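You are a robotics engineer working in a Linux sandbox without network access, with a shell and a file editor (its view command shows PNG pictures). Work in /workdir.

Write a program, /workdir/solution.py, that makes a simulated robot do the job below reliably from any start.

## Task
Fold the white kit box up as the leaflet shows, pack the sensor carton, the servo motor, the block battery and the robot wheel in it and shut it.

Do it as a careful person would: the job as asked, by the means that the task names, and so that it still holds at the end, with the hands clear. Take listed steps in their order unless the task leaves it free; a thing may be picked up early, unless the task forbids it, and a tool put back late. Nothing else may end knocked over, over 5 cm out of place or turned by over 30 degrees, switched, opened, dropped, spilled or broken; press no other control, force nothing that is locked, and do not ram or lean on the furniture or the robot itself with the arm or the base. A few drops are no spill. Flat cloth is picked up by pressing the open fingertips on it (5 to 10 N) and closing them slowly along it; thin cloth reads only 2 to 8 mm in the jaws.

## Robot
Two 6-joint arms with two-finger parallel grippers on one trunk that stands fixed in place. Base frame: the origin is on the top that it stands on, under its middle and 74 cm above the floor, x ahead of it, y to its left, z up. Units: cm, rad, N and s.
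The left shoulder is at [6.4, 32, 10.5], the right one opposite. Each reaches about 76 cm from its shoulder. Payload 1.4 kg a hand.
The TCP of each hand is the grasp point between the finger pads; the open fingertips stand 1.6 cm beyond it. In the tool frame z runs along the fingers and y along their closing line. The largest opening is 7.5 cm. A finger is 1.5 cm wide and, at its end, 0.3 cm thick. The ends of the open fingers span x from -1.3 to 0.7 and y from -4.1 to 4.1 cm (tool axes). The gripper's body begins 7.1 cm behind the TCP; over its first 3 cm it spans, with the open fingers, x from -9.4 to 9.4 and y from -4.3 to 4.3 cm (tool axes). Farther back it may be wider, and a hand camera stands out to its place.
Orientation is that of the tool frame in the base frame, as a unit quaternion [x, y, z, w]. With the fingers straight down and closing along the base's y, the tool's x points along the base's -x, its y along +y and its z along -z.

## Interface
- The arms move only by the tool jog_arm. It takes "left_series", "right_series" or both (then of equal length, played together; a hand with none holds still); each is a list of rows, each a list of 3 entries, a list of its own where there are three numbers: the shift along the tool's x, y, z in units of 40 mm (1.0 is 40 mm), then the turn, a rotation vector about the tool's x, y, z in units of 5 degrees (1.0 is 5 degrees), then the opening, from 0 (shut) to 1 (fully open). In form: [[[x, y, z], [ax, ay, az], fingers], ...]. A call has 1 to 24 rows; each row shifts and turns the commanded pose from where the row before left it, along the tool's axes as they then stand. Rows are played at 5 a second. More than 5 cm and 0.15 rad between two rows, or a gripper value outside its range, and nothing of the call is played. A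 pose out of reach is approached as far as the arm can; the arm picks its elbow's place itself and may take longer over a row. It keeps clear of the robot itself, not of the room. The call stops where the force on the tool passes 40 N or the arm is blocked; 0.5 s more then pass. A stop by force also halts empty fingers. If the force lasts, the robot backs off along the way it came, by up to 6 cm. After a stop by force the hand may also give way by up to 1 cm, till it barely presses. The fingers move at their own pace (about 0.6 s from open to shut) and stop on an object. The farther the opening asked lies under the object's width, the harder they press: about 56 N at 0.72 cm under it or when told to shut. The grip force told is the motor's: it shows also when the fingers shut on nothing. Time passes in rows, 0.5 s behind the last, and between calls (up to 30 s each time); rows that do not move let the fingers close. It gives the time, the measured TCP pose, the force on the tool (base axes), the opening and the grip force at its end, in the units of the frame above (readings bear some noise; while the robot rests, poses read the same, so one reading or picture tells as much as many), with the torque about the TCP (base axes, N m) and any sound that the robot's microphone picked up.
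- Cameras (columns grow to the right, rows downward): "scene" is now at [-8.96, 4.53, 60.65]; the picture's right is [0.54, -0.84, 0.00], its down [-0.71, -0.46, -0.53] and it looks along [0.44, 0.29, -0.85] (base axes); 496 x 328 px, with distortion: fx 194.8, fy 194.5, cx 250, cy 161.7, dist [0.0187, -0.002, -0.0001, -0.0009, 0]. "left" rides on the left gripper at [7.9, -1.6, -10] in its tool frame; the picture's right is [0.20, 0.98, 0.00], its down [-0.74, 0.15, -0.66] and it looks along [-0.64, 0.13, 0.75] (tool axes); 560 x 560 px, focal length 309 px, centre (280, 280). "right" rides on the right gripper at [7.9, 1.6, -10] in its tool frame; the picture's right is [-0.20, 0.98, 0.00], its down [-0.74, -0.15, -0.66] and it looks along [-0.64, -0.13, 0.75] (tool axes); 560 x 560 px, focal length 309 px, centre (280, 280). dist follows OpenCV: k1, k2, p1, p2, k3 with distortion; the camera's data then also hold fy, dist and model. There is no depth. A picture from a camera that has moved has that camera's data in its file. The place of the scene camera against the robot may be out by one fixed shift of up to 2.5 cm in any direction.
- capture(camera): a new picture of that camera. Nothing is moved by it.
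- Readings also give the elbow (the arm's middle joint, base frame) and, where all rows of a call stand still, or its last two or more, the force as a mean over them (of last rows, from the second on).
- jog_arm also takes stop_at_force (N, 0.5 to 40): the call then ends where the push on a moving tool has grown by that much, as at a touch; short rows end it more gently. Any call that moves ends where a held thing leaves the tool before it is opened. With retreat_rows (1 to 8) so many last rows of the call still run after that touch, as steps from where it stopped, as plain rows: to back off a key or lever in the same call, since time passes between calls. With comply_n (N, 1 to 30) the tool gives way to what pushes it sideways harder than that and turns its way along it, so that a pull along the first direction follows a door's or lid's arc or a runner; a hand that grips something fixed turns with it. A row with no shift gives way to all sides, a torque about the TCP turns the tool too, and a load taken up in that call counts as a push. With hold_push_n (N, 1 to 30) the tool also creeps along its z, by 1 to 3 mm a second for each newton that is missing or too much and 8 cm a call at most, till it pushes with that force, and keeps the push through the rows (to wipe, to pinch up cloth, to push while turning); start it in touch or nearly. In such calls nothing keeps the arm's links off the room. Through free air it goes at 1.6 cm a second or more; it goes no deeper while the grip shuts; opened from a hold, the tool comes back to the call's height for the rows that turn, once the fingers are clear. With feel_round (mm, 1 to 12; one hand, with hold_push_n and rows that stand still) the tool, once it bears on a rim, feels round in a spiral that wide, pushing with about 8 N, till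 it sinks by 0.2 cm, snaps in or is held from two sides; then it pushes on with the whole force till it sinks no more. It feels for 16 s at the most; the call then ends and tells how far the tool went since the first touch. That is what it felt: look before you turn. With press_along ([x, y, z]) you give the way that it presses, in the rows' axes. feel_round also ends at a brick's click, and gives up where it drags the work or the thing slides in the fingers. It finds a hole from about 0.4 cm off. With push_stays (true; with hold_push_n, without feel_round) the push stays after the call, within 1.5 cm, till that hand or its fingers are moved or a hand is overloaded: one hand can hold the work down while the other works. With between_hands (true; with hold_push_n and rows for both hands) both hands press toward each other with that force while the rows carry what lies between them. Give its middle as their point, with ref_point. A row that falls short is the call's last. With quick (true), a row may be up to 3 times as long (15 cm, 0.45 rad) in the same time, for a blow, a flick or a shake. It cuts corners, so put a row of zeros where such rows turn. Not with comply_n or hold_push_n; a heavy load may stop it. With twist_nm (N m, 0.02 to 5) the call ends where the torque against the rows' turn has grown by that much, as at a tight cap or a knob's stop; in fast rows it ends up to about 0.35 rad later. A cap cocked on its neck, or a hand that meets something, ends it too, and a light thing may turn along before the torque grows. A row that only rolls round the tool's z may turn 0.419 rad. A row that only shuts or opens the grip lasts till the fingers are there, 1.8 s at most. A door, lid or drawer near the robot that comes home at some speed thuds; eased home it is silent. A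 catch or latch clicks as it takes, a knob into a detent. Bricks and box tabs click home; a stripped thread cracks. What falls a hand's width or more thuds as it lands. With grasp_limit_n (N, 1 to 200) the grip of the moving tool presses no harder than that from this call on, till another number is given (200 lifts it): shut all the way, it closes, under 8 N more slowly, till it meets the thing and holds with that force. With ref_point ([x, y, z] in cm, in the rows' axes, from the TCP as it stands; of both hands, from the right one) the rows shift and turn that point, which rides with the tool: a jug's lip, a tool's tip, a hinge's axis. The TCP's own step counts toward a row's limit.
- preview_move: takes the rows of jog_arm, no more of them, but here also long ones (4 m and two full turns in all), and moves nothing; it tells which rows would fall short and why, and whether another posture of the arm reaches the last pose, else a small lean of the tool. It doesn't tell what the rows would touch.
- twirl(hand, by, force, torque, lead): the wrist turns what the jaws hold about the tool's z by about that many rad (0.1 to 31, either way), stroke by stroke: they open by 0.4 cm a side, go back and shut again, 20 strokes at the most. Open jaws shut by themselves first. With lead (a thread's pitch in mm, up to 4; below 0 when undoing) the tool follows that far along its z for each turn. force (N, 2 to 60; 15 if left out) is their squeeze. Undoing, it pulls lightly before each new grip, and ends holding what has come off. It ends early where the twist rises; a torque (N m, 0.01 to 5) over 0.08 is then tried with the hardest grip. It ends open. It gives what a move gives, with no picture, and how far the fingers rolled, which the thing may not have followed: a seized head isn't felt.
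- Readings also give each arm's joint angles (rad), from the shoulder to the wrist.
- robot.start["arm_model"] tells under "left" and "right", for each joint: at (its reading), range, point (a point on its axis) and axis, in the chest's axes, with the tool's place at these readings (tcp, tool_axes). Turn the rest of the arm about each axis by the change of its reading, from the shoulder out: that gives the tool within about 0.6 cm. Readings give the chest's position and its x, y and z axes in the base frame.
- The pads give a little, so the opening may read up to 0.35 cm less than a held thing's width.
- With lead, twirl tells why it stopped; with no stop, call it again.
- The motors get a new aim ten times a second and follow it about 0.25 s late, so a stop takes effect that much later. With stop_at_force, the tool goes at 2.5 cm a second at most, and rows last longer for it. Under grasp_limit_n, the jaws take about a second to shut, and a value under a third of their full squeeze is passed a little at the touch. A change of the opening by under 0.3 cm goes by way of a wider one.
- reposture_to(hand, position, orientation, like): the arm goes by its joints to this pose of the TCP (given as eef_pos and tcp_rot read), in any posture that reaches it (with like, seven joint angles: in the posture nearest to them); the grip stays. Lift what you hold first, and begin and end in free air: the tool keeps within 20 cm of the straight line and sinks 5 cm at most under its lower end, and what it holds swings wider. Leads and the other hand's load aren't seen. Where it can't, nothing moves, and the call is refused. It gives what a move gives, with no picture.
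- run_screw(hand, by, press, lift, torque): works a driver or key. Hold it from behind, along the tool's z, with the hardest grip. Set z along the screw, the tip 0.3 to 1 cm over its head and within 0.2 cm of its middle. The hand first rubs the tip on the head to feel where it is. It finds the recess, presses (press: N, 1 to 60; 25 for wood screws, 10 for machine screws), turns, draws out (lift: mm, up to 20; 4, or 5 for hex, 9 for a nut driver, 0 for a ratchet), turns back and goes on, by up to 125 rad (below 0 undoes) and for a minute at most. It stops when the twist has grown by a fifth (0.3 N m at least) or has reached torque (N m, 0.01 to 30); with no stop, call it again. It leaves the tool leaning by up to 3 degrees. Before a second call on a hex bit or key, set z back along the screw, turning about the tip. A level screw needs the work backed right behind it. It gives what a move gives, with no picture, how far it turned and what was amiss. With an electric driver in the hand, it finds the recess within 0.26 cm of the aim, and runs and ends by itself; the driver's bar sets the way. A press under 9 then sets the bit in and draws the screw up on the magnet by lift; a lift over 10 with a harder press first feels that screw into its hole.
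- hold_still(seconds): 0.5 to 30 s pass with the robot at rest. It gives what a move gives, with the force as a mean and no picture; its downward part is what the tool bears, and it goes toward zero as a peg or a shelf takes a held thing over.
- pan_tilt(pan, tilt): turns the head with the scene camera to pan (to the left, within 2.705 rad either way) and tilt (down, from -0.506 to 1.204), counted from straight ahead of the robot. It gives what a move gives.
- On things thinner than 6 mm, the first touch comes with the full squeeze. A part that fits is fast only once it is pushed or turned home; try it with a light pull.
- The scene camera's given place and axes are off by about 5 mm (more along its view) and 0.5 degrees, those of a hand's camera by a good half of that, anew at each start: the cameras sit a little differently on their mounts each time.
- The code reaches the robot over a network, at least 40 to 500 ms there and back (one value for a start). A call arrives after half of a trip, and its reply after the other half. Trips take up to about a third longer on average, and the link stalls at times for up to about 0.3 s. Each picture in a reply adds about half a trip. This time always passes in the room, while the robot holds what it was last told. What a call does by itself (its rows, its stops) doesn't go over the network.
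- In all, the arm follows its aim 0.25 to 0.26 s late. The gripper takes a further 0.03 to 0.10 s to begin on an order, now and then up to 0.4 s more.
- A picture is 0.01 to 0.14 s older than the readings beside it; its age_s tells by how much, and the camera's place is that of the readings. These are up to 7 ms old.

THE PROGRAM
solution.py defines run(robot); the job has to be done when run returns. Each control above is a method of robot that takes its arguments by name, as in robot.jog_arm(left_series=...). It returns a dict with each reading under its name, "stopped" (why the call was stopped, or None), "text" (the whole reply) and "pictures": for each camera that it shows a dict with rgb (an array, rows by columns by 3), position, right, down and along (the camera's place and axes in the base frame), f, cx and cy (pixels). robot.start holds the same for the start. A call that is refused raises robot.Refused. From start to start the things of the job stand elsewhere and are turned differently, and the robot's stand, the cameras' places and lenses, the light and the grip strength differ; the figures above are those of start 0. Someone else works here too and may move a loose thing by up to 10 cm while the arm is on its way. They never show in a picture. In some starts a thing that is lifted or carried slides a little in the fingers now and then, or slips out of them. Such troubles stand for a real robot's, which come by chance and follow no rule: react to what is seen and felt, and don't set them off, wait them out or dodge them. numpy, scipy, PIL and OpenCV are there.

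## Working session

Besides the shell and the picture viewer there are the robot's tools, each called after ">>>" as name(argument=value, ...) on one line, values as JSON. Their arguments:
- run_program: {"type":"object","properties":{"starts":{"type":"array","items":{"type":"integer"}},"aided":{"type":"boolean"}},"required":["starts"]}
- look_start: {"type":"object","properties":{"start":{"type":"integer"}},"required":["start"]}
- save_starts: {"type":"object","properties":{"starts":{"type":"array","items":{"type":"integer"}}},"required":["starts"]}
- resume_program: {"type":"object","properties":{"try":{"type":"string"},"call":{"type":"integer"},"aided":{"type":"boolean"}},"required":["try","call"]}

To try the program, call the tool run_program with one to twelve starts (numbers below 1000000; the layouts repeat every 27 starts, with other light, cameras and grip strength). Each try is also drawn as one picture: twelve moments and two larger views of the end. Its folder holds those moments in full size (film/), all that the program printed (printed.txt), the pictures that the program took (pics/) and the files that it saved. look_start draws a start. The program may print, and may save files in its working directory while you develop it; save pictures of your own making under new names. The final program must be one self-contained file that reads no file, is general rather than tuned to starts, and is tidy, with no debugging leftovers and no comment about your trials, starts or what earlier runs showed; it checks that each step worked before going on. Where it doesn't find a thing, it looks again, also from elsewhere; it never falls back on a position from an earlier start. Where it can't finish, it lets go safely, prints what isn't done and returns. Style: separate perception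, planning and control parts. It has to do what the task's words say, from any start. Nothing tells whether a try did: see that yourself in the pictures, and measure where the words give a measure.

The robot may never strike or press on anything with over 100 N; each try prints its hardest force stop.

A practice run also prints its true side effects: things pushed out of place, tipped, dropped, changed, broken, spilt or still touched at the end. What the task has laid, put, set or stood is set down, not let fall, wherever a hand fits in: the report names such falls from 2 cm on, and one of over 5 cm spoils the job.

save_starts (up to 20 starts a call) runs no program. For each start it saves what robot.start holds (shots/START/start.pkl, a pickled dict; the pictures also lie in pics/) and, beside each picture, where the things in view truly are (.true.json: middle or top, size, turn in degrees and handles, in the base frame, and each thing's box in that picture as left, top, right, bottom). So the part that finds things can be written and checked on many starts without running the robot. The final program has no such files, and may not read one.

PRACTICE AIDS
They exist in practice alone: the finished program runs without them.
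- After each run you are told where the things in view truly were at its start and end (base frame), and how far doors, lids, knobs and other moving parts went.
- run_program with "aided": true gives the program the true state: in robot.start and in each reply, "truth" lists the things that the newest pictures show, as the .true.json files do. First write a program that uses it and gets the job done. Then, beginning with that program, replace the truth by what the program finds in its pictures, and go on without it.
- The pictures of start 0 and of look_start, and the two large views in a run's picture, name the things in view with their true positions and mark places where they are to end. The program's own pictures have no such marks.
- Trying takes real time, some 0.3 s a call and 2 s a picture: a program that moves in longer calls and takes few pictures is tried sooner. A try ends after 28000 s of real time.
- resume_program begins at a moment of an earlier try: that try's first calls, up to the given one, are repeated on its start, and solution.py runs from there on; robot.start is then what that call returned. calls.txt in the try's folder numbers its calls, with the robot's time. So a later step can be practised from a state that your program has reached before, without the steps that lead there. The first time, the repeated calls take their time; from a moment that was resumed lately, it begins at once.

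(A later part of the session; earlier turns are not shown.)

```bash
cd /workdir; cat mim/go.py; grep -n "mass\|density" mim/*.py | head; python3 - <<'E'
import json
T=json.load(open('/workdir/shots/5/pics/000_scene.true.json'))['things'] if True else 0
for t in T: print({k:v for k,v in t.items() if k not in('box',)})
E
```

```text
# usage: go.py exp/file.py [python kwargs for Sim]
import os; os.environ["OMP_NUM_THREADS"]=os.environ["OPENBLAS_NUM_THREADS"]="1"
import sys,glob,traceback; sys.path[:0]=['/workdir/mim','/workdir/tools']
from sim import Sim; from mont import mont
src=''.join(open(f).read() for f in sorted(glob.glob('/workdir/src/[a-e]_*.py'))+['/workdir/dev/harness.py']+sys.argv[1].split(','))
open('/tmp/mimsrc.py','w').write(src); exec(compile(src,'/tmp/mimsrc.py','exec'))
for kw in sys.argv[2:] or ['']:
    kw=eval('dict(%s)'%kw); ARG=kw.pop('arg',None); sim=Sim(**{**globals().get('SIM',{}),**kw}); d=Dev(Rec(sim),sim); print('---',kw,ARG)
    try: main(d)
    except Exception: traceback.print_exc(limit=-2)
if d.ims: mont(d.ims,'/workdir/view/a.png',4,labels=['']*99)
mim/sim.py:45:                fing+=f'<body name="{h}f{y}" gravcomp="1"><inertial pos="0 0 -.04" mass=".06" diaginertia="1e-4 1e-4 1e-4"/><joint name="{h}g{y}" type="slide" axis="0 {y} 0" damping="150" armature="1" range="0 .0378"/>{gs}</body>'
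mim/sim.py:49:            return f'''<body pos=".06 {.3*SIDE[h]} .105" gravcomp="1">{J(0,f'0 0 {k}')}{G('base','cylinder',size='.045 .04',pos='0 0 -.01',mass=.5,contype=0,conaffinity=0)}
mim/sim.py:50:            <body pos=".02 0 0" gravcomp="1">{J(1,'0 1 0')}{G('upper','capsule',size=.033,fromto='0 0 0 0 0 .264',mass=1.2)}
mim/sim.py:51:            <body pos="0 0 .264" quat="{Q_(ry(-np.pi/2))}" gravcomp="1">{J(2,'0 1 0')}{G('fore','capsule',size=.03,fromto='.03 0 .06 .245 0 .06',mass=.9)}
mim/sim.py:52:            <body pos=".245 0 .06" gravcomp="1">{J(3,'0 1 0')}{G('w4','capsule',size=.032,fromto='0 0 0 .074 0 0',mass=.4)}
mim/sim.py:54:            <inertial pos=".05 0 0" mass=".8" diaginertia="1e-3 1e-3 1e-3"/>
mim/sim.py:56:            {G('motor','cylinder',size='.036 .035',pos='-.044 0 -.12',mass=.01)}{G('rail','box',size='.05 .043 .008',pos='-.044 0 -.08',mass=.01)}
mim/sim.py:57:            {G('cam','box',size='.015 .018 .016',pos=f'.085 {.016*k} -.107',mass=.01)}{G('stalk','capsule',size=.008,fromto=f'-.01 0 -.125 .08 {.016*k} -.12',mass=.01)}
mim/sim.py:62:            its+=f'<body name="{n}" pos="{x/100} {y/100} {sz[2]/200+.003}" quat="{Q_(rz(np.radians(a)))}"><freejoint/><geom name="{n}" {g} mass="{m}" rgba="{c}" friction=".5"/></body>'
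mim/sim.py:66:        <default><geom solref=".004 1" solimp=".99 .999 .0005"/><default class="card"><geom density="200" friction="{mu_c}" rgba=".95 .93 .85 1"/></default>
{'name': 'white kit box', 'centre': [24.1, -11.9, 0.2], 'size': [16.3, 13.3, 0.3], 'yaw': 81.0, 'tilt': 0, 'foot_top_z': [0.0, 0.3]}
{'name': 'sensor carton', 'centre': [30.7, 17.1, 1.3], 'size': [5.4, 3.6, 1.8], 'yaw': -19.0, 'tilt': 0, 'foot_top_z': [0.4, 2.2]}
{'name': 'white kit box inside', 'top': [23.9, -11.8, 0.3], 'size': [13.6, 9.6], 'yaw': 81.0}
{'name': 'servo motor', 'centre': [27.2, 9.1, 1.4], 'size': [5.4, 4.1, 2.0], 'yaw': -28.0, 'tilt': 0, 'foot_top_z': [0.4, 2.4]}
{'name': 'block battery', 'centre': [19.1, 12.5, 1.3], 'size': [4.6, 2.6, 1.7], 'yaw': -17.0, 'tilt': 0, 'foot_top_z': [0.4, 2.1]}
{'name': 'robot wheel', 'centre': [22.5, 20.4, 1.3], 'size': [4.8, 4.8, 1.8], 'yaw': -23.0, 'tilt': 0, 'foot_top_z': [0.4, 2.2]}
{'name': 'white kit box left front ear', 'centre': [31.6, -23.7, 0.2], 'handles': [[34.0, -23.1, 0.2]], 'moves': 'turns', 'axis': [-0.15, -0.99, 0.0], 'pivot': [28.7, -23.3, 0.2], 'now': -0.0, 'shut_open': [90.0, 0.0]}
{'name': 'white kit box inner wall', 'centre': [38.3, -14.1, 0.2], 'handles': [[39.8, -14.3, 0.2]], 'moves': 'turns', 'axis': [-0.15, -0.99, 0.0], 'pivot': [36.0, -13.7, 0.2], 'now': -0.0, 'shut_open': [90.0, 0.0]}
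{'name': 'white kit box wall top', 'centre': [35.6, -13.7, 0.2], 'moves': 'turns', 'axis': [-0.15, -0.99, 0.0], 'pivot': [35.3, -13.6, 0.2], 'now': -0.0, 'shut_open': [90.0, 0.0]}
{'name': 'white kit box front wall', 'centre': [33.0, -13.3, 0.2], 'moves': 'turns', 'axis': [-0.15, -0.99, 0.0], 'pivot': [30.7, -12.9, 0.2], 'now': -0.0, 'shut_open': [90.0, 0.0]}
{'name': 'white kit box left side', 'centre': [22.4, -22.2, 0.2], 'moves': 'turns', 'axis': [-0.99, 0.15, 0.0], 'pivot': [22.8, -19.9, 0.2], 'now': -0.0, 'shut_open': [90.0, 0.0]}
{'name': 'kit tray', 'centre': [24.9, 14.8, 0.6], 'size': [20.0, 19.0, 1.2], 'yaw': -23.0, 'tilt': 0, 'foot_top_z': [0.0, 1.2]}
{'name': 'white kit box right front ear', 'centre': [34.8, -2.9, 0.2], 'handles': [[37.0, -3.7, 0.2]], 'moves': 'turns', 'axis': [-0.15, -0.99, 0.0], 'pivot': [32.0, -2.4, 0.2], 'now': -0.0, 'shut_open': [90.0, 0.0]}
{'name': 'white kit box left back ear', 'centre': [13.6, -20.8, 0.2], 'handles': [[11.8, -19.6, 0.2]], 'moves': 'turns', 'axis': [0.15, 0.99, 0.0], 'pivot': [16.2, -21.3, 0.2], 'now': 0.0, 'shut_open': [90.0, 0.0]}
{'name': 'white kit box back wall', 'centre': [15.2, -10.5, 0.2], 'moves': 'turns', 'axis': [0.15, 0.99, 0.0], 'pivot': [17.5, -10.8, 0.2], 'now': -0.0, 'shut_open': [90.0, 0.0]}
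{'name': 'white kit box right side', 'centre': [25.7, -1.5, 0.2], 'moves': 'turns', 'axis': [0.99, -0.15, 0.0], 'pivot': [25.3, -3.8, 0.2], 'now': -0.0, 'shut_open': [90.0, 0.0]}
```

```bash
cd /workdir; sed -n 28,34p mim/sim.py | cut -c1-260; sed -n 58,62p mim/sim.py | cut -c1-260; python3 - <<'E'
import sys; sys.path.insert(0,'tools')
from ed import *
p='src/c_shapes.py'
sub(p,"    HELD_TILL = 138\n","    HELD_TILL = 143\n")
sub(p,"np.interp(total, (20, 85, 110, 180), (2.2, 5, 5, 2.5)), axes, **how)","np.interp(total, *self.BITES), axes, **how)")
sub(p,"    HELD_TILL = 143\n","    HELD_TILL, BITES = 143, ((20, 85, 105, 125, 143, 180), (2.2, 5, 5, 2.4, 3, 2.5))\n")
cut(p,"class LidShut(LidSwing):","    @staticmethod",'''class LidShut(LidSwing):
    """Swings the lid home. The holding hand has to make way for the wings; from then on the push is plumb, so that the box does not skid."""

    hold_on, hold_clears = WALLS, LID_PARTS

''')
cut(p,"    def legs(self, *option):\n        shut = self.at(180","class Slide",'''    def at(self, total, option, **how):
        stop, plumb = super().at(total, option, **how), np.interp(total, (120, 138), (0, 1))
        return stop.but(force=(1 - plumb) * stop.force - plumb * 1.5 * np.linalg.norm(stop.force) * Z)

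    def legs(self, *option):
        shut = self.at(180, option, force=7)
        return [self.approach(option), self.arc(self.start, self.HELD_TILL, option, force=2.2),
                self.arc(self.HELD_TILL, 178, option, force=2.2)[1:], [self.at(180, option, force=4.5), shut, shut],
                [self.at(180, option), from_above(shut, 9)]]


''')
sub('src/e_job.py',"""        self.note('bent', hand)
        self.park(OTHER[hand])""","""        self.arms.wait(task.dwell)
        self.note('bent', hand)
        self.park(OTHER[hand])""")
E
```

```text
        s.rng=rng=np.random.default_rng(seed); s.keep=keep; s.catch=catch; meshes=[]; act=[]; eq=[]
        def mesh(n,V): meshes.append(f'<mesh name="{n}" vertex="{S_(np.array(V)/100)}"/>'); return n
        def panel(n,org):
            par,piv,ax,poly,L=PAN[n]; o=np.array([*(piv or (0,0)),0.])
            g=f'<geom name="{n}" class="card" type="mesh" mesh="{mesh(n,[(u-o[0],v-o[1],z) for u,v in poly for z in (-.15,.15)])}"/>'
            if n=='inner wall':
                for k in (1,-1): g+=f'<geom name="tab{k}" class="card" type="box" size=".0016 .016 .0015" pos="{(16.56-12.03)/100} {k*.0447} 0" contype="0" conaffinity="4"/>'
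            {fing}</body></body></body></body></body></body>'''
        its=''
        for n,(x,y,a) in (items or {}).items():
            sz,m,c=ITEMS[n]; g=f'type="cylinder" size=".024 .009"' if 'wheel' in n else f'type="box" size="{S_(np.array(sz)/200)}"'
            its+=f'<body name="{n}" pos="{x/100} {y/100} {sz[2]/200+.003}" quat="{Q_(rz(np.radians(a)))}"><freejoint/><geom name="{n}" {g} mass="{m}" rgba="{c}" friction=".5"/></body>'
```

```bash
cd /workdir; grep -n "ITEMS *=" mim/sim.py | cut -c1-300; cat > exp/s1.py <<'E'
SIM=dict(box=(26,-10,-41),angles={'right side':88,'left side':88,'right front ear':90,'left front ear':90,'right back ear':88,'left back ear':88,'front wall':90,'wall top':90,'inner wall':90,'right lid wing':100,'left lid wing':100,'lid flap':100,'back wall':46},catch=True)
def main(d):
    for h in HANDS: d.park(h)
    d.STEP=5
    task=LidShut(d.angles,'lid'); d.make_room([task]); d.perform(LidShut(d.angles,'lid'))
    for h in HANDS: d.park(h)
    d.arms.wait(5); d.note('end')
E
time python3 mim/go.py exp/s1.py "box=(26,-10,-41)" "box=(26,5,200)" 2>&1 | cut -c1-200 | tail -50
```

```text
20:ITEMS={'sensor carton':((5.4,3.6,1.8),.02,'1 .5 .1 1'),'servo motor':((5.4,4.1,2.0),.055,'.1 .2 .9 1'),'block battery':((4.6,2.6,1.7),.045,'.8 .1 .1 1'),'robot wheel':((4.8,4.8,1.8),.02,'.9 .8 .1 1')}
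Traceback (most recent call last):
  File "/tmp/mimsrc.py", line 2149, in main
    task=LidShut(d.angles,'lid'); d.make_room([task]); d.perform(LidShut(d.angles,'lid'))
                                  ~~~~~~~~~~~^^^^^^^^
  File "/tmp/mimsrc.py", line 1821, in make_room
    raise Failed('there is no place on the table where the hands reach it')
Failed: there is no place on the table where the hands reach it
--- {'box': (26, -10, -41)} None
goal None 0.0 59 t3 FW=90 WT=90 IW=90 BW=46 FL=100 S+=91 fe+=90 be+=88 W+=100 S-=91 fe-=90 be-=88 W-=100
--- {'box': (26, 5, 200)} None
goal [ 34.    -4.   280.02] 0.8 46 t3 FW=90 WT=90 IW=90 BW=46 FL=100 S+=91 fe+=90 be+=88 W+=100 S-=91 fe-=90 be-=88 W-=100
ready   t9 [0.7 l FW 1 0] 
gripped t10 [ 6.3 -1.   2.3] F[-0. -0. -2.] w0.96 
step    t12 [7.4 0.6 2.5] F[-0.  0.  2.] w0.96 BW=42 box [ 1.1 -0.2  0.1] [ 1.  0. 17.]
step    t13 [7.1 2.4 2.5] F[-0.  0.  1.] w0.96  box [ 1.3 -0.3  0.1] [ 1.  0. 33.]
step    t15 [6.  3.9 2.5] F[-0.  0.  2.] w0.96  box [ 1.2 -0.3  0.2] [ 1.  0. 50.]
step    t16 [3.9 4.8 2.5] F[ 0. -0.  1.] w0.96  box [ 0.5 -0.5  0.2] [ 1.  0. 66.]
step    t18 [0.8 4.9 2.5] F[ 0. -0.  1.] w0.96  box [-1.  -1.2  0.2] [ 1.  0. 83.]
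step    t20 [-1.7  4.9  2.5] F[ 0. -0.  1.] w0.96  box [-1.6 -1.5  0.2] [  1.   0. 100.]
step    t21 [-5.   3.9  2.5] F[ 0. -0.  1.] w0.96  box [-3.1 -2.2  0.2] [  1.   0. 116.]
step    t23 [-9.2  2.1  2.4] F[ 0. -0.  1.] w0.96  box [-5.6 -3.2  0.2] [  1.   0. 133.]
step    t24 [-10.9   1.5   2.3] F[ 0.  0. -2.] w0.94  box [-6.8 -3.4  0.1] [  0.   0. 140.]
slid    t27 [-6.5 -3.5 14.1] F[-1.  1. -1.] w-0.12 
ready   t34 [1.5 r FW 1 0] 
gripped t35 [ 6.3 -1.   2.4] F[-0.  0. -2.] w0.96 
slid    t40 [-2.  -4.1 15.8] F[0. 1. 1.] w-0.12 
ready   t52 [1.2 l 0 4 42 0] hold [ 4.2  -8.15] lean 40  box [ 2.2 -0.9 -0. ] [-0. -0. -9.]
step    t54 [-14.1   1.8  11.3] F[ 1.  0. -0.] w-0.12 BW=47 box [ 3.4 -1.6 -0. ] [  0.  -0. -13.]
step    t55 [-9.8  1.5 12.3] F[ 1. -0. -1.] w-0.12 BW=54 LID=2 box [ 5.3 -2.9 -0. ] [  0.  -1. -17.]
step    t57 [-5.7  1.4 12.2] F[ 1. -0. -1.] w-0.12 BW=61 box [ 6.4 -4.6 -0.1] [  0.  -0. -22.]
step    t58 [-2.6  2.3 12.6] F[ 1. -1. -1.] w-0.12 BW=63 LID=4 box [ 7.9 -6.1 -0. ] [ -0.  -1. -34.]
step    t60 [-0.7  2.8 10.3] F[ 1. -0. -2.] w-0.12 BW=61 box [ 9.1 -8.1 -0. ] [ -0.  -0. -50.]
step    t61 [-0.2  2.7  9.1] F[ 1. -0. -2.] w-0.12  box [ 9.2 -9.  -0. ] [  0.  -1. -56.]
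bent    t62 [-0.2  2.8  9.1] F[ 1. -1. -2.] w-0.12 BW=60 box [ 9.5 -9.4 -0.1] [ -0.  -0. -60.]
alone   t69 [-0.1  2.8  9. ] F[ 1. -1. -2.] w-0.12 BW=48 LID=1 box [ 11.5 -12.1  -0. ] [  0.   0. -63.]
lowered t71 [2.4 2.6 3.8] F[ 1. -0. -2.] w-0.12 BW=46 box [ 12.7 -13.5  -0. ] [ -0.  -0. -61.]
pressed t72 [1.1 2.2 0.3] F[ 0. -0. -2.] w-0.12 BW=41 box [ 14.9 -15.1   1.1] [ -8.   5. -55.] HITS {('left cam', 'left lid wing'): 6.1}
left    t75 [-17.6  -2.3  15.5] F[-1.  1. -1.] w-0.12 BW=47 HITS {('left cam', 'left lid wing'): 0.5}
end     t79 
real	1m7.050s
user	1m6.067s
sys	0m0.861s
```

```bash
cd /workdir; cat tools/map.py
```

```text
import os; os.environ["OMP_NUM_THREADS"]=os.environ["OPENBLAS_NUM_THREADS"]="1"
exec(open('/workdir/tools/src.py').read())
def tasks(phase):
    A={k:0. for k in HINGES}; out={}
    for s in (1,-1): out['lS%+d'%s]=EdgeLift(A,('side',s)); out['S%+d'%s]=Overbend({**A,('side',1):11,('side',-1):11},('side',s),145,('bottom',))
    if phase=='sides': return out
    out={}; A.update({('side',1):84,('side',-1):84})
    for k in ('front ear','back ear'):
        for s in (1,-1): out[SHORT[k,s]]=EarFold(A,(k,s)); A[k,s]=90
    out['lIW']=EdgeLift(A,'inner wall'); A['inner wall']=11; out['roll']=FrontRoll(A)
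    if phase=='front': return out
    out={}; A.update({k:90 for k in ('front wall','wall top','inner wall',('side',1),('side',-1))})
    for n in (('wing',1),('wing',-1),'flap'):
        out['l'+SHORT[n]]=EdgeLift(A,n); A[n]=11; out[SHORT[n]]=Overbend(A,n,175,('lid','back wall') if n!='flap' else ('lid',)); A[n]=95
    out['lLID']=LidLift(A); A.update({'back wall':7,'lid':4}); out['BW']=LidSwing(A,120,('bottom',))
    return out
if __name__=='__main__':
    phase=sys.argv[1]; T=tasks(phase); E=Estimate(); P=Planner(E,Room(E)); res={}; u0={'lid':-12,'front':0,'sides':0}[phase]; print(list(T))
    for yaw in range(-150,181,30):
        for x in (17,23,29):
            row=''
            for y in (0,8,16):
                c=np.array([x,y])-u0*level(yaw)[:2]; E.x[36:]=[*c,np.radians(yaw)]; w=[P.choose(t)[0]-1.5*bool(t.hold_on) for t in T.values()]; res[x,y,yaw]=w
                row+=''.join('.' if v<-9 else str(int(np.clip((v+1.5)*3.2,0,9))) for v in w)+' '
            print('%4d'%yaw if x==17 else '|',row,end='')
        print(flush=True)
    pickle.dump(res,open(f'/tmp/map_{phase}.pkl','wb'))
```

```bash
cd /workdir; cat > tools/map.py <<'E'
# usage: map.py lid|front|wings -> worth of tasks over box poses (y>=0 only; mirror for y<0)
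import sys; sys.path.insert(0,'/workdir/tools')
from lib import *
def tasks(phase):
    A={k:0. for k in HINGES}; A.update({k:88. for k in WALLS+FRONT_EARS+BACK_EARS})
    if phase=='front': A['inner wall']=18; return [FrontRoll(A,'front wall')]
    A.update({k:90. for k in FRONT_PARTS})
    if phase=='wings': return [EdgeLift(A,('wing',1)),Overbend({**A,('wing',1):20},('wing',1)),EdgeLift(A,('wing',-1)),Overbend({**A,('wing',-1):20},('wing',-1)),EdgeLift(A,'flap'),Overbend({**A,'flap':20},'flap')]
    A.update({k:102. for k in LID_EDGES})
    if phase=='shut': return [LidShut({**A,'back wall':46,'lid':3},'lid')]
    return [LidLift(A,'back wall'),LidSwing({**A,'back wall':17},'back wall'),LidShut({**A,'back wall':46,'lid':3},'lid')]
if __name__=='__main__':
    T=tasks(sys.argv[1]); E=Estimate(); P=Planner(E,Room(E)); E.angles=dict(T[0].angles); t0=time.time()
    YS=eval(sys.argv[3]) if len(sys.argv)>3 else (0,7,14); print('x=18|24|30|36; y=',YS)
    for yaw in eval(sys.argv[2]) if len(sys.argv)>2 else range(-150,181,30):
        print('%4d'%yaw,end=' ')
        for x in (18,24,30,36):
            for y in YS:
                E.x[36:]=[x,y,np.radians(yaw)]; w=[P.choose(t)[0]-1.5*bool(t.hold_on) for t in T]
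                print(''.join('.' if v<-9 else str(int(np.clip((v+1.5)*3.2,0,9))) for v in w),end=' ')
            print('|',end=' ')
        print(flush=True)
    print(time.time()-t0)
E
python3 tools/map.py shut "range(-165,181,15)" "(0,5,10,15)"
```

```text
x=18|24|30|36; y= (0, 5, 10, 15)
-165 . . . . | . . . . | . . . . | . . . . | 
-150 . . . . | . . . . | . . . . | . . . . | 
-135 2 2 . . | 1 . . . | . . . . | . . . . | 
-120 1 1 1 . | 2 2 1 . | 2 2 . . | 2 0 . . | 
-105 1 1 1 0 | 1 2 2 0 | 2 2 2 0 | 0 0 0 0 | 
 -90 1 0 . . | 0 1 1 0 | 2 1 0 0 | 3 1 0 0 | 
 -75 . . . . | 2 0 . . | 3 3 1 0 | 3 3 2 0 | 
 -60 . . . . | 3 . . . | 0 0 0 0 | 0 0 0 0 | 
 -45 . . . . | 0 . . . | 1 0 . . | 2 . . . | 
 -30 . . . . | 0 0 . . | 1 0 . . | 2 3 2 . | 
 -15 . . . . | . 0 . . | . 0 1 0 | 2 2 0 0 | 
   0 . . . . | . . . . | . . . 1 | . . 0 0 | 
  15 . . . . | . . . . | . . . . | 2 2 3 1 | 
  30 . . . . | 0 . . . | 1 2 1 0 | 2 2 2 3 | 
  45 . 0 . . | 0 0 0 0 | 1 2 2 2 | 2 3 3 2 | 
  60 . 3 0 . | 3 3 2 . | 0 3 3 3 | 0 0 3 0 | 
  75 . 3 4 0 | 2 0 0 . | 3 3 0 0 | 3 0 0 0 | 
  90 1 2 1 1 | 0 0 1 0 | 2 3 3 0 | 3 2 0 0 | 
 105 1 3 3 1 | 1 1 4 2 | 2 2 0 0 | 0 0 0 0 | 
 120 1 1 3 2 | 2 2 1 1 | 2 2 1 1 | 2 1 1 0 | 
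 135 2 2 2 1 | 1 2 2 2 | . 0 1 1 | . . . . | 
 150 . 0 2 1 | . . . . | . . . . | . . . . | 
 165 . . . . | . . . . | . . . . | . . . . | 
 180 . . . . | . . . . | . . . . | . . . . | 
109.3580527305603
```

```bash
cd /workdir; cat > /tmp/t.py <<'E'
import sys; sys.path.insert(0,'/workdir/tools')
from map import *
T=tasks('shut')[0]; E=Estimate(); P=Planner(E,Room(E)); E.angles=dict(T.angles)
for pose in [(24,0,90),(30,5,90),(24,10,105),(18,10,75),(30,0,-75),(36,5,45)]:
    E.x[36:]=[*pose[:2],np.radians(pose[2])]; W=P.ways(T); print(pose,len(W),[(round(w[0],2),w[1],w[2]) for w in W[:2]])
    for h in HANDS:
        H=P.holds(h,T); print('   holds',h,len(H[0]),H[0][:1],H[1][:1])
    w,c=P.choose(T); s=c[2]; print('   ->',round(w-1.5,2),c[:2],s.place,s.axes[:,2],s.axes[:,0], [round(x[0],2) for x in W if x[1:3]==c[:2]])
E
python3 /tmp/t.py
```

```text
(24, 0, 90) 13 [(np.float64(1.23), 'right', (180, 0, 30, 0)), (np.float64(0.83), 'right', (180, -4, 30, 0))]
   holds left 10 [0.18] [[ 4.2  -8.15  4.84]]
   holds right 7 [0.2] [[ 4.2  -8.15  4.84]]
   -> -1.31 ('right', (135, 0, 30, 18)) [ 4.2  -8.15  4.84] [-0.44  0.52 -0.73] [-0.47  0.56  0.68] [np.float64(0.0)]
(30, 5, 90) 16 [(np.float64(1.23), 'right', (180, 0, 30, 0)), (np.float64(0.83), 'right', (180, -4, 30, 0))]
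   holds left 25 [0.32] [[4.2  8.15 4.84]]
   holds right 3 [0.12] [[4.2  8.15 4.84]]
   -> -0.37 ('right', (180, -4, 30, 0)) [4.2  8.15 4.84] [-0.25 -0.68 -0.69] [ 0.23 -0.73  0.64] [np.float64(0.83)]
(24, 10, 105) 16 [(np.float64(1.23), 'right', (180, 0, 30, 0)), (np.float64(0.83), 'right', (180, -4, 30, 0))]
   holds left 21 [0.46] [[ 4.2  -8.15  4.84]]
   holds right 0 [] []
   -> -0.19 ('right', (180, 0, 30, 0)) [4.2  8.15 4.84] [-0.47 -0.64 -0.61] [-0.   -0.69  0.73] [np.float64(1.23)]
(18, 10, 75) 8 [(np.float64(1.23), 'right', (0, 0, 30, 0)), (np.float64(0.83), 'right', (0, -4, 30, 0))]
   holds left 11 [0.43] [[4.2  8.15 4.84]]
   holds right 20 [0.46] [[ 4.2  -8.15  4.84]]
   -> -0.23 ('right', (0, -4, 30, 0)) [4.2  8.15 4.84] [ 0.23 -0.64 -0.73] [ 0.25 -0.69  0.68] [np.float64(0.83)]
(30, 0, -75) 16 [(np.float64(1.23), 'left', (0, 0, 30, 0)), (np.float64(0.83), 'left', (0, 4, 30, 0))]
   holds left 19 [0.32] [[ 4.2  -8.15  4.84]]
   holds right 19 [0.46] [[ 4.2  -8.15  4.84]]
   -> -0.33 ('left', (0, 4, 30, 0)) [ 4.2  -8.15  4.84] [-0.03  0.64 -0.77] [0.47 0.69 0.56] [np.float64(0.83)]
(36, 5, 45) 22 [(np.float64(1.23), 'right', (180, 0, 30, 0)), (np.float64(1.23), 'right', (0, 0, 30, 0))]
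   holds left 11 [0.46] [[4.2  8.15 4.84]]
   holds right 12 [0.46] [[ 4.2  -8.15  4.84]]
   -> -0.33 ('right', (180, 0, 30, 0)) [4.2  8.15 4.84] [-0.61 -0.41 -0.68] [-0.33 -0.65  0.68] [np.float64(1.23)]
```

```bash
cd /workdir; python3 - <<'E'
import sys; sys.path.insert(0,'tools')
from ed import *
p='src/c_shapes.py'
sub(p,"    hold_on, hold_clears = WALLS, LID_PARTS\n","    hold_on, hold_clears, least_worth = WALLS, LID_PARTS, -0.9\n")
E
cat > exp/s1.py <<'E'
SIM=dict(box=(26,-10,-41),angles={'right side':88,'left side':88,'right front ear':90,'left front ear':90,'right back ear':88,'left back ear':88,'front wall':90,'wall top':90,'inner wall':90,'right lid wing':100,'left lid wing':100,'lid flap':100,'back wall':46},catch=True)
def main(d):
    for h in HANDS: d.park(h)
    d.STEP=5; d.CONTACTS=0.5; f=d.follow
    def follow(h,stops,g=None):
        if len(stops)<14 and d.choice and h!=d.choice[1] and not d.holding:
            for s in stops: f(h,[s]); d.note('h',h)
        else: f(h,stops,g)
    if ARG: d.follow=follow
    task=LidShut(d.angles,'lid'); d.make_room([task]); d.perform(LidShut(d.angles,'lid'))
    for h in HANDS: d.park(h)
    d.arms.wait(5); d.note('end')
E
time python3 mim/go.py exp/s1.py "box=(34,-4,370),arg=1" "box=(24,10,195)" 2>&1 | cut -c1-200 | tail -50
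```

```text
Traceback (most recent call last):
  File "/tmp/mimsrc.py", line 1723, in fly
    self.go_to(hand, within_limits(hand, self.estimate.joints_for(hand, stop.tcp, stop.axes)), stop.opening)
    ~~~~~~~~~~^^^^^^^^^^^^^^^^^^^^^^^^^^^^^^^^^^^^^^^^^^^^^^^^^^^^^^^^^^^^^^^^^^^^^^^^^^^^^^^^^^^^^^^^^^^^^^
  File "/tmp/mimsrc.py", line 1719, in go_to
    raise Blocked(f'no free way for the {hand} arm')
Blocked: no free way for the left arm
--- {'box': (34, -4, 370)} 1
h       t8 [ 4.9 -9.5  6.6] F[-1.  4. -3.] w-0.12 FW=90 WT=90 IW=90 BW=46 FL=100 S+=91 fe+=90 be+=88 W+=100 S-=91 fe-=90 be-=88 W-=100 | 
h       t9 [ 4.9 -8.2  6.6] F[-1.  3. -2.] w-0.12  | 
h       t10 [ 4.9 -6.9  6.5] F[-1.  3. -2.] w-0.12  | 
h       t11 [ 4.8 -6.8  6.1] F[-0.  4. -4.] w-0.12  | 
h       t11 [ 4.8 -6.8  5.2] F[-0.  4. -4.] w-0.12  | 
h       t12 [ 4.1 -6.7  5.1] F[ 1.  2. -6.] w-0.12 BW=43 | l side/r f1 0 9
h       t13 [ 3.4 -6.8  5.1] F[  2.   1. -10.] w-0.12  box [ 0.4 -0.1 -0. ] [ 0. -0.  1.] | l side/r f1 0 18
h       t14 [ 3.1 -6.8  5. ] F[  3.   1. -14.] w-0.13  box [ 2. -0. -0.] [-0. -0. -3.] | l side/r f1 0 12
h       t15 [ 2.8 -6.8  5. ] F[  3.   1. -19.] w-0.13  box [ 3.1 -0.2 -0. ] [ 0. -0. -6.] | l side/wall top 1, l side/r f1 0 26
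ready   t19 [1.1 l 0 4 30 0] hold [ 4.2  -8.15] lean 40  box [ 1.8 -1.1 -0. ] [  0.  -0. -10.] | l side/r f1 0 36
step    t21 [-13.2   1.8  11.4] F[ 1. -0. -1.] w-0.12 BW=48 box [ 4. -2. -0.] [ -0.  -0. -14.] | l side/wall top 1, l side/r f1 0 22, lid/l f-1 0 1
step    t22 [-8.7  1.5 12.3] F[ 1. -0. -1.] w-0.12 BW=57 LID=2 box [ 5.4 -3.5  0. ] [  0.  -0. -19.] | l side/r f1 0 17
step    t24 [-5.   1.5 12.2] F[ 1. -1. -1.] w-0.12 BW=62 box [ 6.9 -5.2 -0.1] [ -0.  -0. -29.] | l side/r f1 0 16, l side/r f1 1 22
step    t26 [-1.9  2.6 12.6] F[ 1. -1. -1.] w-0.12 BW=64 box [ 8.  -6.5  0. ] [ -0.  -1. -41.] | l side/r f1 0 16, l side/r f1 1 10
step    t27 [-0.5  2.7  9.6] F[ 1. -0. -2.] w-0.12 BW=62 box [ 8.8 -8.4 -0. ] [  0.  -1. -55.] | l side/wall top 1, l back ear/back wall 2, l back ear/r f-1 0 6
step    t28 [-0.2  2.7  9. ] F[ 1. -1. -2.] w-0.12  box [ 9.3 -9.   0. ] [ -1.  -1. -60.] | l side/wall top 1, l side/r f1 1 24
bent    t29 [-0.2  2.8  9. ] F[ 1. -1. -2.] w-0.12 BW=60 box [ 9.5 -9.3 -0. ] [ -0.  -0. -63.] | l side/r f1 1 27, l back ear/r f-1 0 24, lid/l f-1 2 5
h       t30 [ 3.6 -7.7  4.4] F[  2.   2. -11.] w-0.12 BW=53 box [ 10.5 -11.4   0. ] [ -0.  -0. -67.] | l side/r f1 1 13
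h       t30 [ 4.2 -7.6  4.6] F[ 1.  4. -9.] w-0.12  box [ 11.1 -11.6  -0. ] [ -0.  -0. -69.] | l side/r f1 1 8
h       t31 [ 4.4 -7.5  4.7] F[ 1.  4. -5.] w-0.12 BW=52 box [ 11.3 -11.6  -0. ] [ -0.   0. -70.] | l side/r f1 1 2, l back ear/back wall 1, l back ear/r f-1 0 4
h       t32 [ 4.6 -7.1  5.1] F[-0.  3. -1.] w-0.12  box [ 11.5 -11.8  -0. ] [ -0.   0. -69.] | 
h       t33 [ 4.6 -7.   6. ] F[1. 0. 1.] w-0.12 BW=50 box [ 11.6 -11.9  -0. ] [  0.  -0. -69.] | 
h       t34 [ 4.6 -7.1  6.5] F[ 1. -0.  1.] w-0.12  box [ 11.7 -12.1  -0. ] [ -0.   0. -69.] | 
h       t34 [ 4.8 -8.9  6.5] F[ 1. -4.  4.] w-0.12 LID=1 box [ 11.8 -12.1  -0. ] [ -0.   0. -68.] | 
h       t35 [  4.8 -10.8   6.5] F[ 1. -3.  3.] w-0.12 BW=48 box [ 11.8 -12.2  -0. ] [  0.   0. -68.] | 
alone   t40 [-0.1  2.9  9. ] F[ 1. -1. -2.] w-0.12  box [ 11.9 -12.4  -0. ] [ -0.   0. -68.] | 
lowered t42 [2.4 2.6 3.7] F[ 1. -0. -2.] w-0.12 BW=45 box [ 12.9 -13.6  -0. ] [ -0.   0. -65.] | 
pressed t44 [1.1 2.2 0.4] F[ 0. -0. -2.] w-0.12 BW=41 box [ 14.2 -15.6   0.7] [ -5.   3. -64.] HITS {('left rail', 'lid flap'): 0.4, ('left cam', 'left lid wing'): 0.4} | 
left    t47 [-19.  -12.3  16.7] F[-1.  0.  0.] w-0.12 BW=45 HITS {('left cam', 'left lid wing'): 0.5, ('left rail', 'lid flap'): 0.4} | 
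end     t50  | 
--- {'box': (24, 10, 195)} None
real	0m41.846s
user	0m41.370s
sys	0m0.182s
```

```bash
cd /workdir; python3 - <<'E'
import sys; sys.path.insert(0,'tools')
from ed import *
p='src/c_shapes.py'
cut(p,"def way_into(hold):","class Task:",'''def hovers(places):
    """The shifts from places where the box is held down to the stops before them, the farthest first."""
    outward = np.sign(places[..., 1:2]) * Y
    if places[..., 2].max() < 1:
        return [0 * outward + 5.7 * Z, 0 * outward + 0.7 * Z]
    if abs(places[..., 1]).min() > HALF_WIDTH - 0.1:
        return [2.5 * outward + 4.5 * Z, 2.5 * outward + 1.1 * Z, 0 * outward + 0.9 * Z]
    return [4 * outward + 3.2 * Z, 0 * outward + 3.2 * Z, 0 * outward + Z]


def way_into(hold):
    """The stops from a hover to a hold."""
    light = hold.but(force=np.zeros(3))
    return [light.shifted(by) for by in hovers(hold.place)] + [light, hold]


''')
p='src/c_zplanner.py'
sub(p,"""        tcp, on_wall = places - np.einsum('nij,nj->ni', axes, points), places[0, 2] > 1
""","""        tcp = places - np.einsum('nij,nj->ni', axes, points)
""")
sub(p,"""        margin = np.minimum(margin, self.reach(hand, tcp + (1.5 if on_wall else 6) * Z, axes, 0 * Z)[1])
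""","""        for by in hovers(places)[:-1]:
            hover, room = self.reach(hand, tcp + by, axes, 0 * Z)
            margin = np.minimum(margin, room)
            if places[0, 2] > 1:
                margin = np.minimum(margin, body_clearance(hand, *arm_balls(hand, hover[0], 0.0)))
""")
E
time python3 mim/go.py exp/s1.py "box=(24,10,195)" 2>&1 | cut -c1-200 | tail -50
```

```text
Traceback (most recent call last):
  File "/tmp/mimsrc.py", line 1733, in fly
    self.go_to(hand, within_limits(hand, self.estimate.joints_for(hand, stop.tcp, stop.axes)), stop.opening)
    ~~~~~~~~~~^^^^^^^^^^^^^^^^^^^^^^^^^^^^^^^^^^^^^^^^^^^^^^^^^^^^^^^^^^^^^^^^^^^^^^^^^^^^^^^^^^^^^^^^^^^^^^
  File "/tmp/mimsrc.py", line 1729, in go_to
    raise Blocked(f'no free way for the {hand} arm')
Blocked: no free way for the left arm
--- {'box': (24, 10, 195)} None
real	0m18.374s
user	0m17.686s
sys	0m0.168s
```

```bash
cd /workdir; cat > /tmp/t.py <<'E'
import sys; sys.path.insert(0,'/workdir/tools')
from map import *
T=tasks('shut')[0]; E=Estimate(); Rm=Room(E); P=Planner(E,Rm); E.angles=dict(T.angles)
NAMES=['f%d'%(i//2) for i in range(20)]+['h%d'%i for i in range(11)]+['w0','w1']+['fa%d'%i for i in range(6)]+['ua%d'%i for i in range(5)]
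for pose in [(24,10,105),(30,5,90)]:
    E.x[36:]=[*pose[:2],np.radians(pose[2])]
    w,(h,o,s)=P.choose(T); H=OTHER[h]; st=way_into(s)[0].seen_from(E.origin,E.heading); q=E.joints_for(H,st.tcp,st.axes); print(H,q,st.place,st.axes[:,2])
    panels=raised_panels([E.angles])
    for t in np.linspace(0,1,11):
        b=arm_balls(H,PARKED+t*(q-PARKED),7.5); print(round(t,1),np.array([Rm.fixed_clearance(*b),body_clearance(H,*b)+1,Rm.box_clearance(*b,panels),mutual_clearance(b,PARKED_BALLS[h])-.5]),b[0][0])
    for op in (7.5,0): t0=time.time(); print(Rm.route(H,PARKED,q,op,PARKED_BALLS[h]),time.time()-t0)
E
python3 /tmp/t.py
```

```text
left [ 2.11 -0.25  2.52  1.09  2.47 -0.88] [12.63 11.3   9.34] [ 0.74 -0.29 -0.61]
0.0 [ 6.4  11.87  3.   46.97] [35.52 36.82 19.84]
0.1 [ 6.4  10.45  3.   46.08] [35.21 32.28 18.09]
0.2 [ 6.4   9.25  3.   40.25] [34.25 28.08 16.59]
0.3 [ 6.4   8.31  3.   35.38] [32.78 24.24 15.33]
0.4 [ 6.4   7.55  3.   30.47] [30.9  20.79 14.3 ]
0.5 [ 6.4   7.06  3.   27.68] [28.68 17.7  13.47]
0.6 [ 6.4   6.88  3.   25.14] [26.16 14.96 12.83]
0.7 [ 6.4   2.37  3.   24.07] [23.35 12.56 12.33]
0.8 [ 6.4  -2.64  3.   25.41] [20.25 10.53 11.96]
0.9 [ 5.94 -1.05  3.   29.11] [16.85  8.94 11.67]
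1.0 [ 4.94  2.7   3.   32.03] [13.21  7.86 11.43]
[array([ 1.18, -0.66,  1.92,  1.34,  1.87, -1.07]), array([ 2.09, -0.58,  2.3 ,  1.18,  2.36, -0.96]), array([ 2.11, -0.34,  2.29,  1.41,  2.47, -0.88]), array([ 2.11, -0.25,  2.52,  1.09,  2.47, -0.88])] 1.6927690505981445
[array([ 1.18, -0.66,  1.92,  1.34,  1.87, -1.07]), array([ 2.09, -0.58,  2.3 ,  1.18,  2.36, -0.96]), array([ 2.11, -0.25,  2.52,  1.09,  2.47, -0.88])] 1.567739486694336
left [ 1.49 -0.53  2.53  0.75  2.1  -1.66] [19.35  9.2   9.34] [ 0.53 -0.29 -0.8 ]
0.0 [ 6.4  11.87  3.   46.97] [35.52 36.82 19.84]
0.1 [ 6.4  10.95  3.   47.15] [35.96 33.7  19.  ]
0.2 [ 6.4  10.68  3.   42.8 ] [36.14 30.43 18.23]
0.3 [ 6.4  10.66  3.   39.41] [35.97 27.01 17.51]
0.4 [ 6.4  11.08  3.   37.58] [35.37 23.48 16.81]
0.5 [ 6.4  11.84  3.   34.71] [34.26 19.9  16.08]
0.6 [ 6.4  11.34  3.   32.86] [32.59 16.39 15.31]
0.7 [ 6.4  10.24  3.   30.31] [30.34 13.08 14.46]
0.8 [ 6.4   9.39  3.   28.5 ] [27.52 10.12 13.51]
0.9 [ 6.4   6.13  3.   27.93] [24.21  7.64 12.42]
1.0 [ 6.4   3.29  3.   28.58] [20.53  5.77 11.18]
[array([ 1.49, -0.53,  2.53,  0.75,  2.1 , -1.66])] 0.008961915969848633
[array([ 1.49, -0.53,  2.53,  0.75,  2.1 , -1.66])] 0.009557962417602539
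```

```bash
cd /workdir; python3 - <<'E'
import sys; sys.path.insert(0,'tools')
from ed import *
p='src/c_plan.py'
sub(p,"rng, scale = np.random.default_rng(0), np.array([30, 30, 25, 20, 17, 10])","rng, scale = self.rng, np.array([30, 30, 25, 20, 17, 10])")
sub(p,"self.table_edges = estimate, {}, [], []\n","self.table_edges = estimate, {}, [], []\n        self.rng = np.random.default_rng(0)\n")
sub(p,"((120, 0.3), (400, 0.6))","((120, 0.3), (400, 0.6), (400, 0.25))")
sub(p,"""            q = np.clip(np.vstack([lifted, q]),""","""            drawn_in = [np.r_[base, end[1:] - [back, 0.1, -0.15, 0, 0]] for end in (start, goal) for back in (0.2, 0.5)
                        for base in np.linspace(start[0], goal[0], 4)]
            q = np.clip(np.vstack([lifted, drawn_in, q]),""")
E
time python3 mim/go.py exp/s1.py "box=(24,10,195)" 2>&1 | cut -c1-200 | tail -50
```

```text
Traceback (most recent call last):
  File "/tmp/mimsrc.py", line 1736, in fly
    self.go_to(hand, within_limits(hand, self.estimate.joints_for(hand, stop.tcp, stop.axes)), stop.opening)
    ~~~~~~~~~~^^^^^^^^^^^^^^^^^^^^^^^^^^^^^^^^^^^^^^^^^^^^^^^^^^^^^^^^^^^^^^^^^^^^^^^^^^^^^^^^^^^^^^^^^^^^^^
  File "/tmp/mimsrc.py", line 1732, in go_to
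    raise Blocked(f'no free way for the {hand} arm')
Blocked: no free way for the left arm
--- {'box': (24, 10, 195)} None
real	0m23.015s
user	0m22.456s
sys	0m0.186s
```

```bash
cd /workdir; cat > /tmp/dbg.py <<'E'
_r=Room.route
def route(self,hand,start,goal,opening,other,margin=2.0):
    w=_r(self,hand,start,goal,opening,other,margin)
    if w is None:
        for q in (start,goal):
            b=arm_balls(hand,q,opening); print('NOWAY',hand,q,np.array([self.fixed_clearance(*b),body_clearance(hand,*b)+1,self.box_clearance(*b,raised_panels([self.estimate.angles])),mutual_clearance(b,other)-.5]),self.estimate.x[36:])
    return w
Room.route=route
E
time python3 mim/go.py exp/s1.py,/tmp/dbg.py "box=(24,10,195)" 2>&1 | cut -c1-200 | tail -5; grep -n "table_edges\|walls" dev/harness.py
```

```text
--- {'box': (24, 10, 195)} None
NOWAY left [-0.1  -0.1   1.6   1.2   1.57  0.  ] [ 5.03 11.87  3.   46.96] [24.   10.    1.83]
NOWAY left [ 2.11 -0.25  2.52  1.09  2.47 -0.88] [ 4.94  2.7   3.   32.03] [24.   10.    1.83]
NOWAY left [-0.1  -0.1   1.6   1.2   1.57  0.  ] [ 5.03 11.87  3.   46.96] [24.   10.    1.83]
NOWAY left [ 2.11 -0.25  2.52  1.09  2.47 -0.88] [ 4.94  2.7   3.   32.03] [24.   10.    1.83]
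39:        self.room.walls = np.array([[0, -1, 45.]]); self.room.table_edges = np.array([[-1, 0, 47.]])
real	0m21.956s
user	0m21.638s
sys	0m0.175s
```

```bash
cd /workdir; python3 - <<'E'
import sys; sys.path.insert(0,'tools')
from ed import *
p='src/c_zplanner.py'
sub(p,"        self.misgivings = collections.Counter()\n","        self.misgivings, self.bad_holds = collections.Counter(), []\n")
sub(p,"""        worth = np.minimum(safety, self.ENOUGH) - cost[ok] - 0.03""","""        cost = cost + np.maximum(q[0, :, 0] - 1.7, 0) + sum(np.linalg.norm(places - place, axis=1) < 2.5 for arm, place in self.bad_holds if arm == hand)
        worth = np.minimum(safety, self.ENOUGH) - cost[ok] - 0.03""")
sub(p,"        planner.room.estimate = estimate\n","        planner.room.estimate = estimate\n        if pose is not None:\n            planner.forgive()\n")
sub(p,"    def worth_at(self, pose, tasks):","    def worth_at(self, tasks, pose=None):")
sub(p,"with the box at this pose, up","with the box where it is, or at this pose, up")
sub(p,"estimate.x = np.r_[estimate.x[:36], pose]","estimate.x = np.r_[estimate.x[:36], estimate.x[36:] if pose is None else pose]")
sub(p,"""        self.misgivings, self.bad_holds = collections.Counter(), []
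""","""        self.forgive()

    def forgive(self):
        self.misgivings, self.bad_holds = collections.Counter(), []
""")
p='src/e_job.py'
sub(p,"worth_at(self.estimate.x[36:], tasks[:1])","worth_at(tasks[:1])")
sub(p,"worth_at(moves.poses[node], tasks)","worth_at(tasks, moves.poses[node])")
sub(p,"worth_at(self.estimate.x[36:], plan[:1])","worth_at(plan[:1])")
sub(p,"""            self.fly(hand, way_into(stop)[0])
            self.glide(hand, way_into(stop)[1:])
""","""            self.planner.bad_holds.append((hand, stop.place))
            self.fly(hand, way_into(stop)[0])
            self.glide(hand, way_into(stop)[1:])
            self.planner.bad_holds.pop()
""")
sub(p,"        self.estimate.x[36:] += self.estimate.heading @ task.poses[-1]\n","        self.estimate.x[36:] += self.estimate.heading @ task.poses[-1]\n        self.planner.forgive()\n")
sub('dev/harness.py',"[[0, -1, 45.]]","[[0, -1, 55.]]")
E
time python3 mim/go.py exp/s1.py "box=(24,10,195)" 2>&1 | cut -c1-200 | tail -30; python3 - <<'E'
import pickle
S=pickle.load(open('/workdir/runs/041_start5/states.pkl','rb')); print({k:v[0] for k,v in S.items() if k!='looks'})
E
python3 tools/brief.py 041_start5 1300 1600 | cut -c1-220
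```

```text
--- {'box': (24, 10, 195)} None
ready   t14 [1.0 r 180 0 30 0] hold [4.2  8.15] lean 53 FW=90 WT=90 IW=90 BW=45 FL=100 S+=92 fe+=90 be+=89 W+=100 S-=91 fe-=90 be-=88 W-=100 | r side/l f-1 0 23
step    t16 [-13.4   2.2  11.4] F[ 1.  0. -1.] w-0.12 BW=60 LID=3 | r side/l f-1 0 23, lid/r f1 1 1
step    t17 [-9.1  2.6 12.3] F[ 2.  0. -2.] w-0.12 BW=77 LID=5 | r side/l f-1 0 23, lid/r f1 0 1
step    t19 [-5.5  2.6 12.3] F[ 2.  0. -3.] w-0.12 BW=90 LID=11 be+=90 be-=90 | r side/wall top 1, r side/l f-1 0 23, r back ear/back wall 1, l back ear/back wall 1, lid/r f1 0 2
step    t21 [-2.9  1.1 12.4] F[ 3.  1. -2.] w-0.12 LID=20 box [ 2.1 -1.3  0.5] [ 1. -4. 14.] | r side/l f-1 0 21, r back ear/back wall 2, l back ear/back wall 2, lid/r f1 0 3
step    t22 [-0.6  1.2 10.8] F[ 3.  1. -6.] w-0.12 LID=40 S+=89 box [ 2.4 -1.5  0.4] [ 1. -2. 16.] | r side/l f-1 0 20, r front ear/wall top 3, r back ear/back wall 1, l back ear/back wall 2, lid/r f1
step    t23 [-0.2  1.2 10.4] F[ 3.  1. -6.] w-0.12 LID=44 box [ 2.5 -1.5  0.3] [ 1. -2. 16.] | r side/l f-1 0 20, r front ear/wall top 3, r back ear/back wall 1, l back ear/back wall 2, lid/r f1 0 4
bent    t24 [-0.2  1.1 10.3] F[ 3.  1. -6.] w-0.12  box [ 2.5 -1.5  0.3] [ 1. -2. 16.] | r side/l f-1 0 20, r front ear/wall top 3, r back ear/back wall 1, l back ear/back wall 1, lid/r f1 0 3
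alone   t32 [-0.1  1.4  9.2] F[ 1.  0. -2.] w-0.12 BW=48 LID=20 box [24.2 -5.4 -0. ] [-0.  0. -2.] | 
lowered t35 [2.4 1.5 4.2] F[ 1.  0. -3.] w-0.12  box [24.2 -5.4 -0. ] [-0.  0. -2.] | 
pressed t36 [1.  1.8 1.1] F[ 0.  0. -2.] w-0.12  box [24.2 -5.4 -0. ] [-0.  0. -2.] | 
left    t38 [-23.7   9.8  17. ] F[-1. -0.  1.] w-0.12  | 
end     t42  | 
{'cal': 40, 'stage0': 121, 'stage1': 151, 'stage2': 215, 'stage3': 241, 'stage4': 528, 'stage5': 668, 'stage6': 714}
 [0.1 r 1 5 1.6] |li be+=88 W+=49 |le W+=20
Overbend wing+ t1315: [2.3 r 135 18 0] |be W+=172 |le W+=103
Overbend wing- t1365: [2.3 l 45 28 0] |be W-=172 |le W-=103
Overbend flap t1417: [2.2 r 180 18 15] |be  |le FL=104
LidLift back wall t1467: [1.4 r -1 -10 -55] |be BW=48 LID=4 |le BW=15 LID=-1
move back wall t1505: <goal [ 26.   -18.   230.02] 0.9 8 t1505> [1.3 r S- -1 0] |sl  [25.7, -18.7, 0.2] -41.0 t0
LidSwing back wall t1545: LOOKFAIL [1.4 l 0 0 42 -18] |be BW=90 LID=16 |le BW=46 be+=90
pack servo motor:
real	0m17.750s
user	0m17.590s
sys	0m0.150s
```

```bash
cd /workdir; ./mk.sh exp/p1.py && python3 tools/resume.py 041_start5 stage6
```

```text
try 041_start5 call 714
```

>>> resume_program(try="041_start5", call=714, aided=true)

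```text
start 5: the program crashed; ended at 1533 s after 1 calls; force stops 0; side effects: none; picture: runs/042_start5/film.png
truly, at the start (base frame, cm): white kit box middle [24.1, -11.9, 0.2], turned 81.0 degrees; sensor carton middle [30.7, 17.1, 1.3], turned -19.0 degrees; white kit box inside top [23.9, -11.8, 0.3], turned 81.0 degrees; servo motor middle [27.2, 9.1, 1.4], turned -28.0 degrees; block battery middle [19.1, 12.5, 1.3], turned -17.0 degrees; robot wheel middle [22.5, 20.4, 1.3], turned -23.0 degrees; white kit box left front ear middle [31.6, -23.7, 0.2], turned to -0.0 degrees (shut 90.0, open 0.0); white kit box inner wall middle [38.3, -14.1, 0.2], turned to -0.0 degrees (shut 90.0, open 0.0); white kit box wall top middle [35.6, -13.7, 0.2], turned to -0.0 degrees (shut 90.0, open 0.0); white kit box front wall middle [33.0, -13.3, 0.2], turned to -0.0 degrees (shut 90.0, open 0.0); white kit box left side middle [22.4, -22.2, 0.2], turned to -0.0 degrees (shut 90.0, open 0.0); kit tray middle [24.9, 14.8, 0.6], turned -23.0 degrees; white kit box right front ear middle [34.8, -2.9, 0.2], turned to -0.0 degrees (shut 90.0, open 0.0); white kit box left back ear middle [13.6, -20.8, 0.2], turned to 0.0 degrees (shut 90.0, open 0.0); white kit box back wall middle [15.2, -10.5, 0.2], turned to -0.0 degrees (shut 90.0, open 0.0); white kit box right side middle [25.7, -1.5, 0.2], turned to -0.0 degrees (shut 90.0, open 0.0)
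truly, at the end (base frame, cm): white kit box middle [19.8, -17.4, 0.2], turned -172.0 degrees; sensor carton middle [30.9, 19.0, 1.3], turned -21.0 degrees; white kit box inside top [19.8, -17.6, 0.3], turned -172.0 degrees; servo motor middle [27.2, 11.1, 1.4], turned -30.0 degrees; block battery middle [20.1, 15.4, 1.3], turned -33.0 degrees; robot wheel middle [22.9, 22.6, 1.3], turned -25.0 degrees; white kit box left lid wing middle [31.7, -33.7, 0.2], turned to 1.3 degrees (shut 90.0, open 0.0); white kit box lid middle [22.3, -34.8, 0.2], turned to -0.0 degrees (shut 90.0, open 0.0); kit tray middle [25.1, 17.1, 0.6], turned -26.0 degrees; white kit box lid flap middle [23.4, -42.8, 0.2], turned to 0.1 degrees (shut 90.0, open 0.0); white kit box back wall middle [21.1, -26.4, 0.2], turned to -0.0 degrees (shut 90.0, open 0.0); white kit box left back ear middle [26.6, -23.0, 2.9], turned to 87.9 degrees (shut 90.0, open 0.0); white kit box right lid wing middle [13.0, -36.4, 0.2], turned to 0.3 degrees (shut 90.0, open 0.0); white kit box right back ear middle [15.0, -24.6, 2.7], turned to 87.9 degrees (shut 90.0, open 0.0); white kit box left side middle [28.3, -16.2, 2.5], turned to 80.4 degrees (shut 90.0, open 0.0); white kit box inner wall middle [18.5, -8.2, 5.7], turned to 78.7 degrees (shut 90.0, open 0.0)
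truly, parts that move: white kit box left front ear turns from 90 (shut) to 0 (open) degrees: -0 at the start, -1.3 to 172 on the way, 88.9 at the end; white kit box inner wall turns from 90 (shut) to 0 (open) degrees: -0 at the start, -0.1 to 133.5 on the way, 78.7 at the end; white kit box wall top turns from 90 (shut) to 0 (open) degrees: -0 at the start, -15.4 to 59.1 on the way, 3.8 at the end; white kit box front wall turns from 90 (shut) to 0 (open) degrees: -0 at the start, -0.1 to 90.7 on the way, 42.1 at the end; white kit box left side turns from 90 (shut) to 0 (open) degrees: -0 at the start, -0 to 134.9 on the way, 80.4 at the end; white kit box right front ear turns from 90 (shut) to 0 (open) degrees: -0 at the start, -14.1 to 172 on the way, 88.9 at the end; white kit box left back ear turns from 90 (shut) to 0 (open) degrees: 0 at the start, -1.3 to 172 on the way, 87.9 at the end; white kit box back wall turns from 90 (shut) to 0 (open) degrees: -0 at the start, -0.8 to 6.7 on the way, -0 at the end
Traceback (most recent call last):
  File "solution.py", line 2145, in run
    try: main(Dev(rec))
         ~~~~^^^^^^^^^^
  File "solution.py", line 2180, in main
    for h in HANDS: d.park(h)
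                    ~~~~~~^^^
  File "solution.py", line 1746, in park
    self.go_to(hand, PARKED, self.arms.opening[hand])
    ~~~~~~~~~~^^^^^^^^^^^^^^^^^^^^^^^^^^^^^^^^^^^^^^^
  File "solution.py", line 1734, in go_to
    return self.arms.travel(hand, way, opening)
           ~~~~~~~~~~~~~~~~^^^^^^^^^^^^^^^^^^^^
  File "solution.py", line 1579, in travel
    self.play({hand: [(q, opening) for q in waypoints[:-1] + [waypoints[-1] + self.lead[hand]]]})
    ~~~~~~~~~^^^^^^^^^^^^^^^^^^^^^^^^^^^^^^^^^^^^^^^^^^^^^^^^^^^^^^^^^^^^^^^^^^^^^^^^^^^^^^^^^^^^
  File "solution.py", line 1635, in play
    raise Blocked(stopped or f'the {short[0]} hand does not reach there')
<run_path>.Blocked: the left hand does not reach there
```

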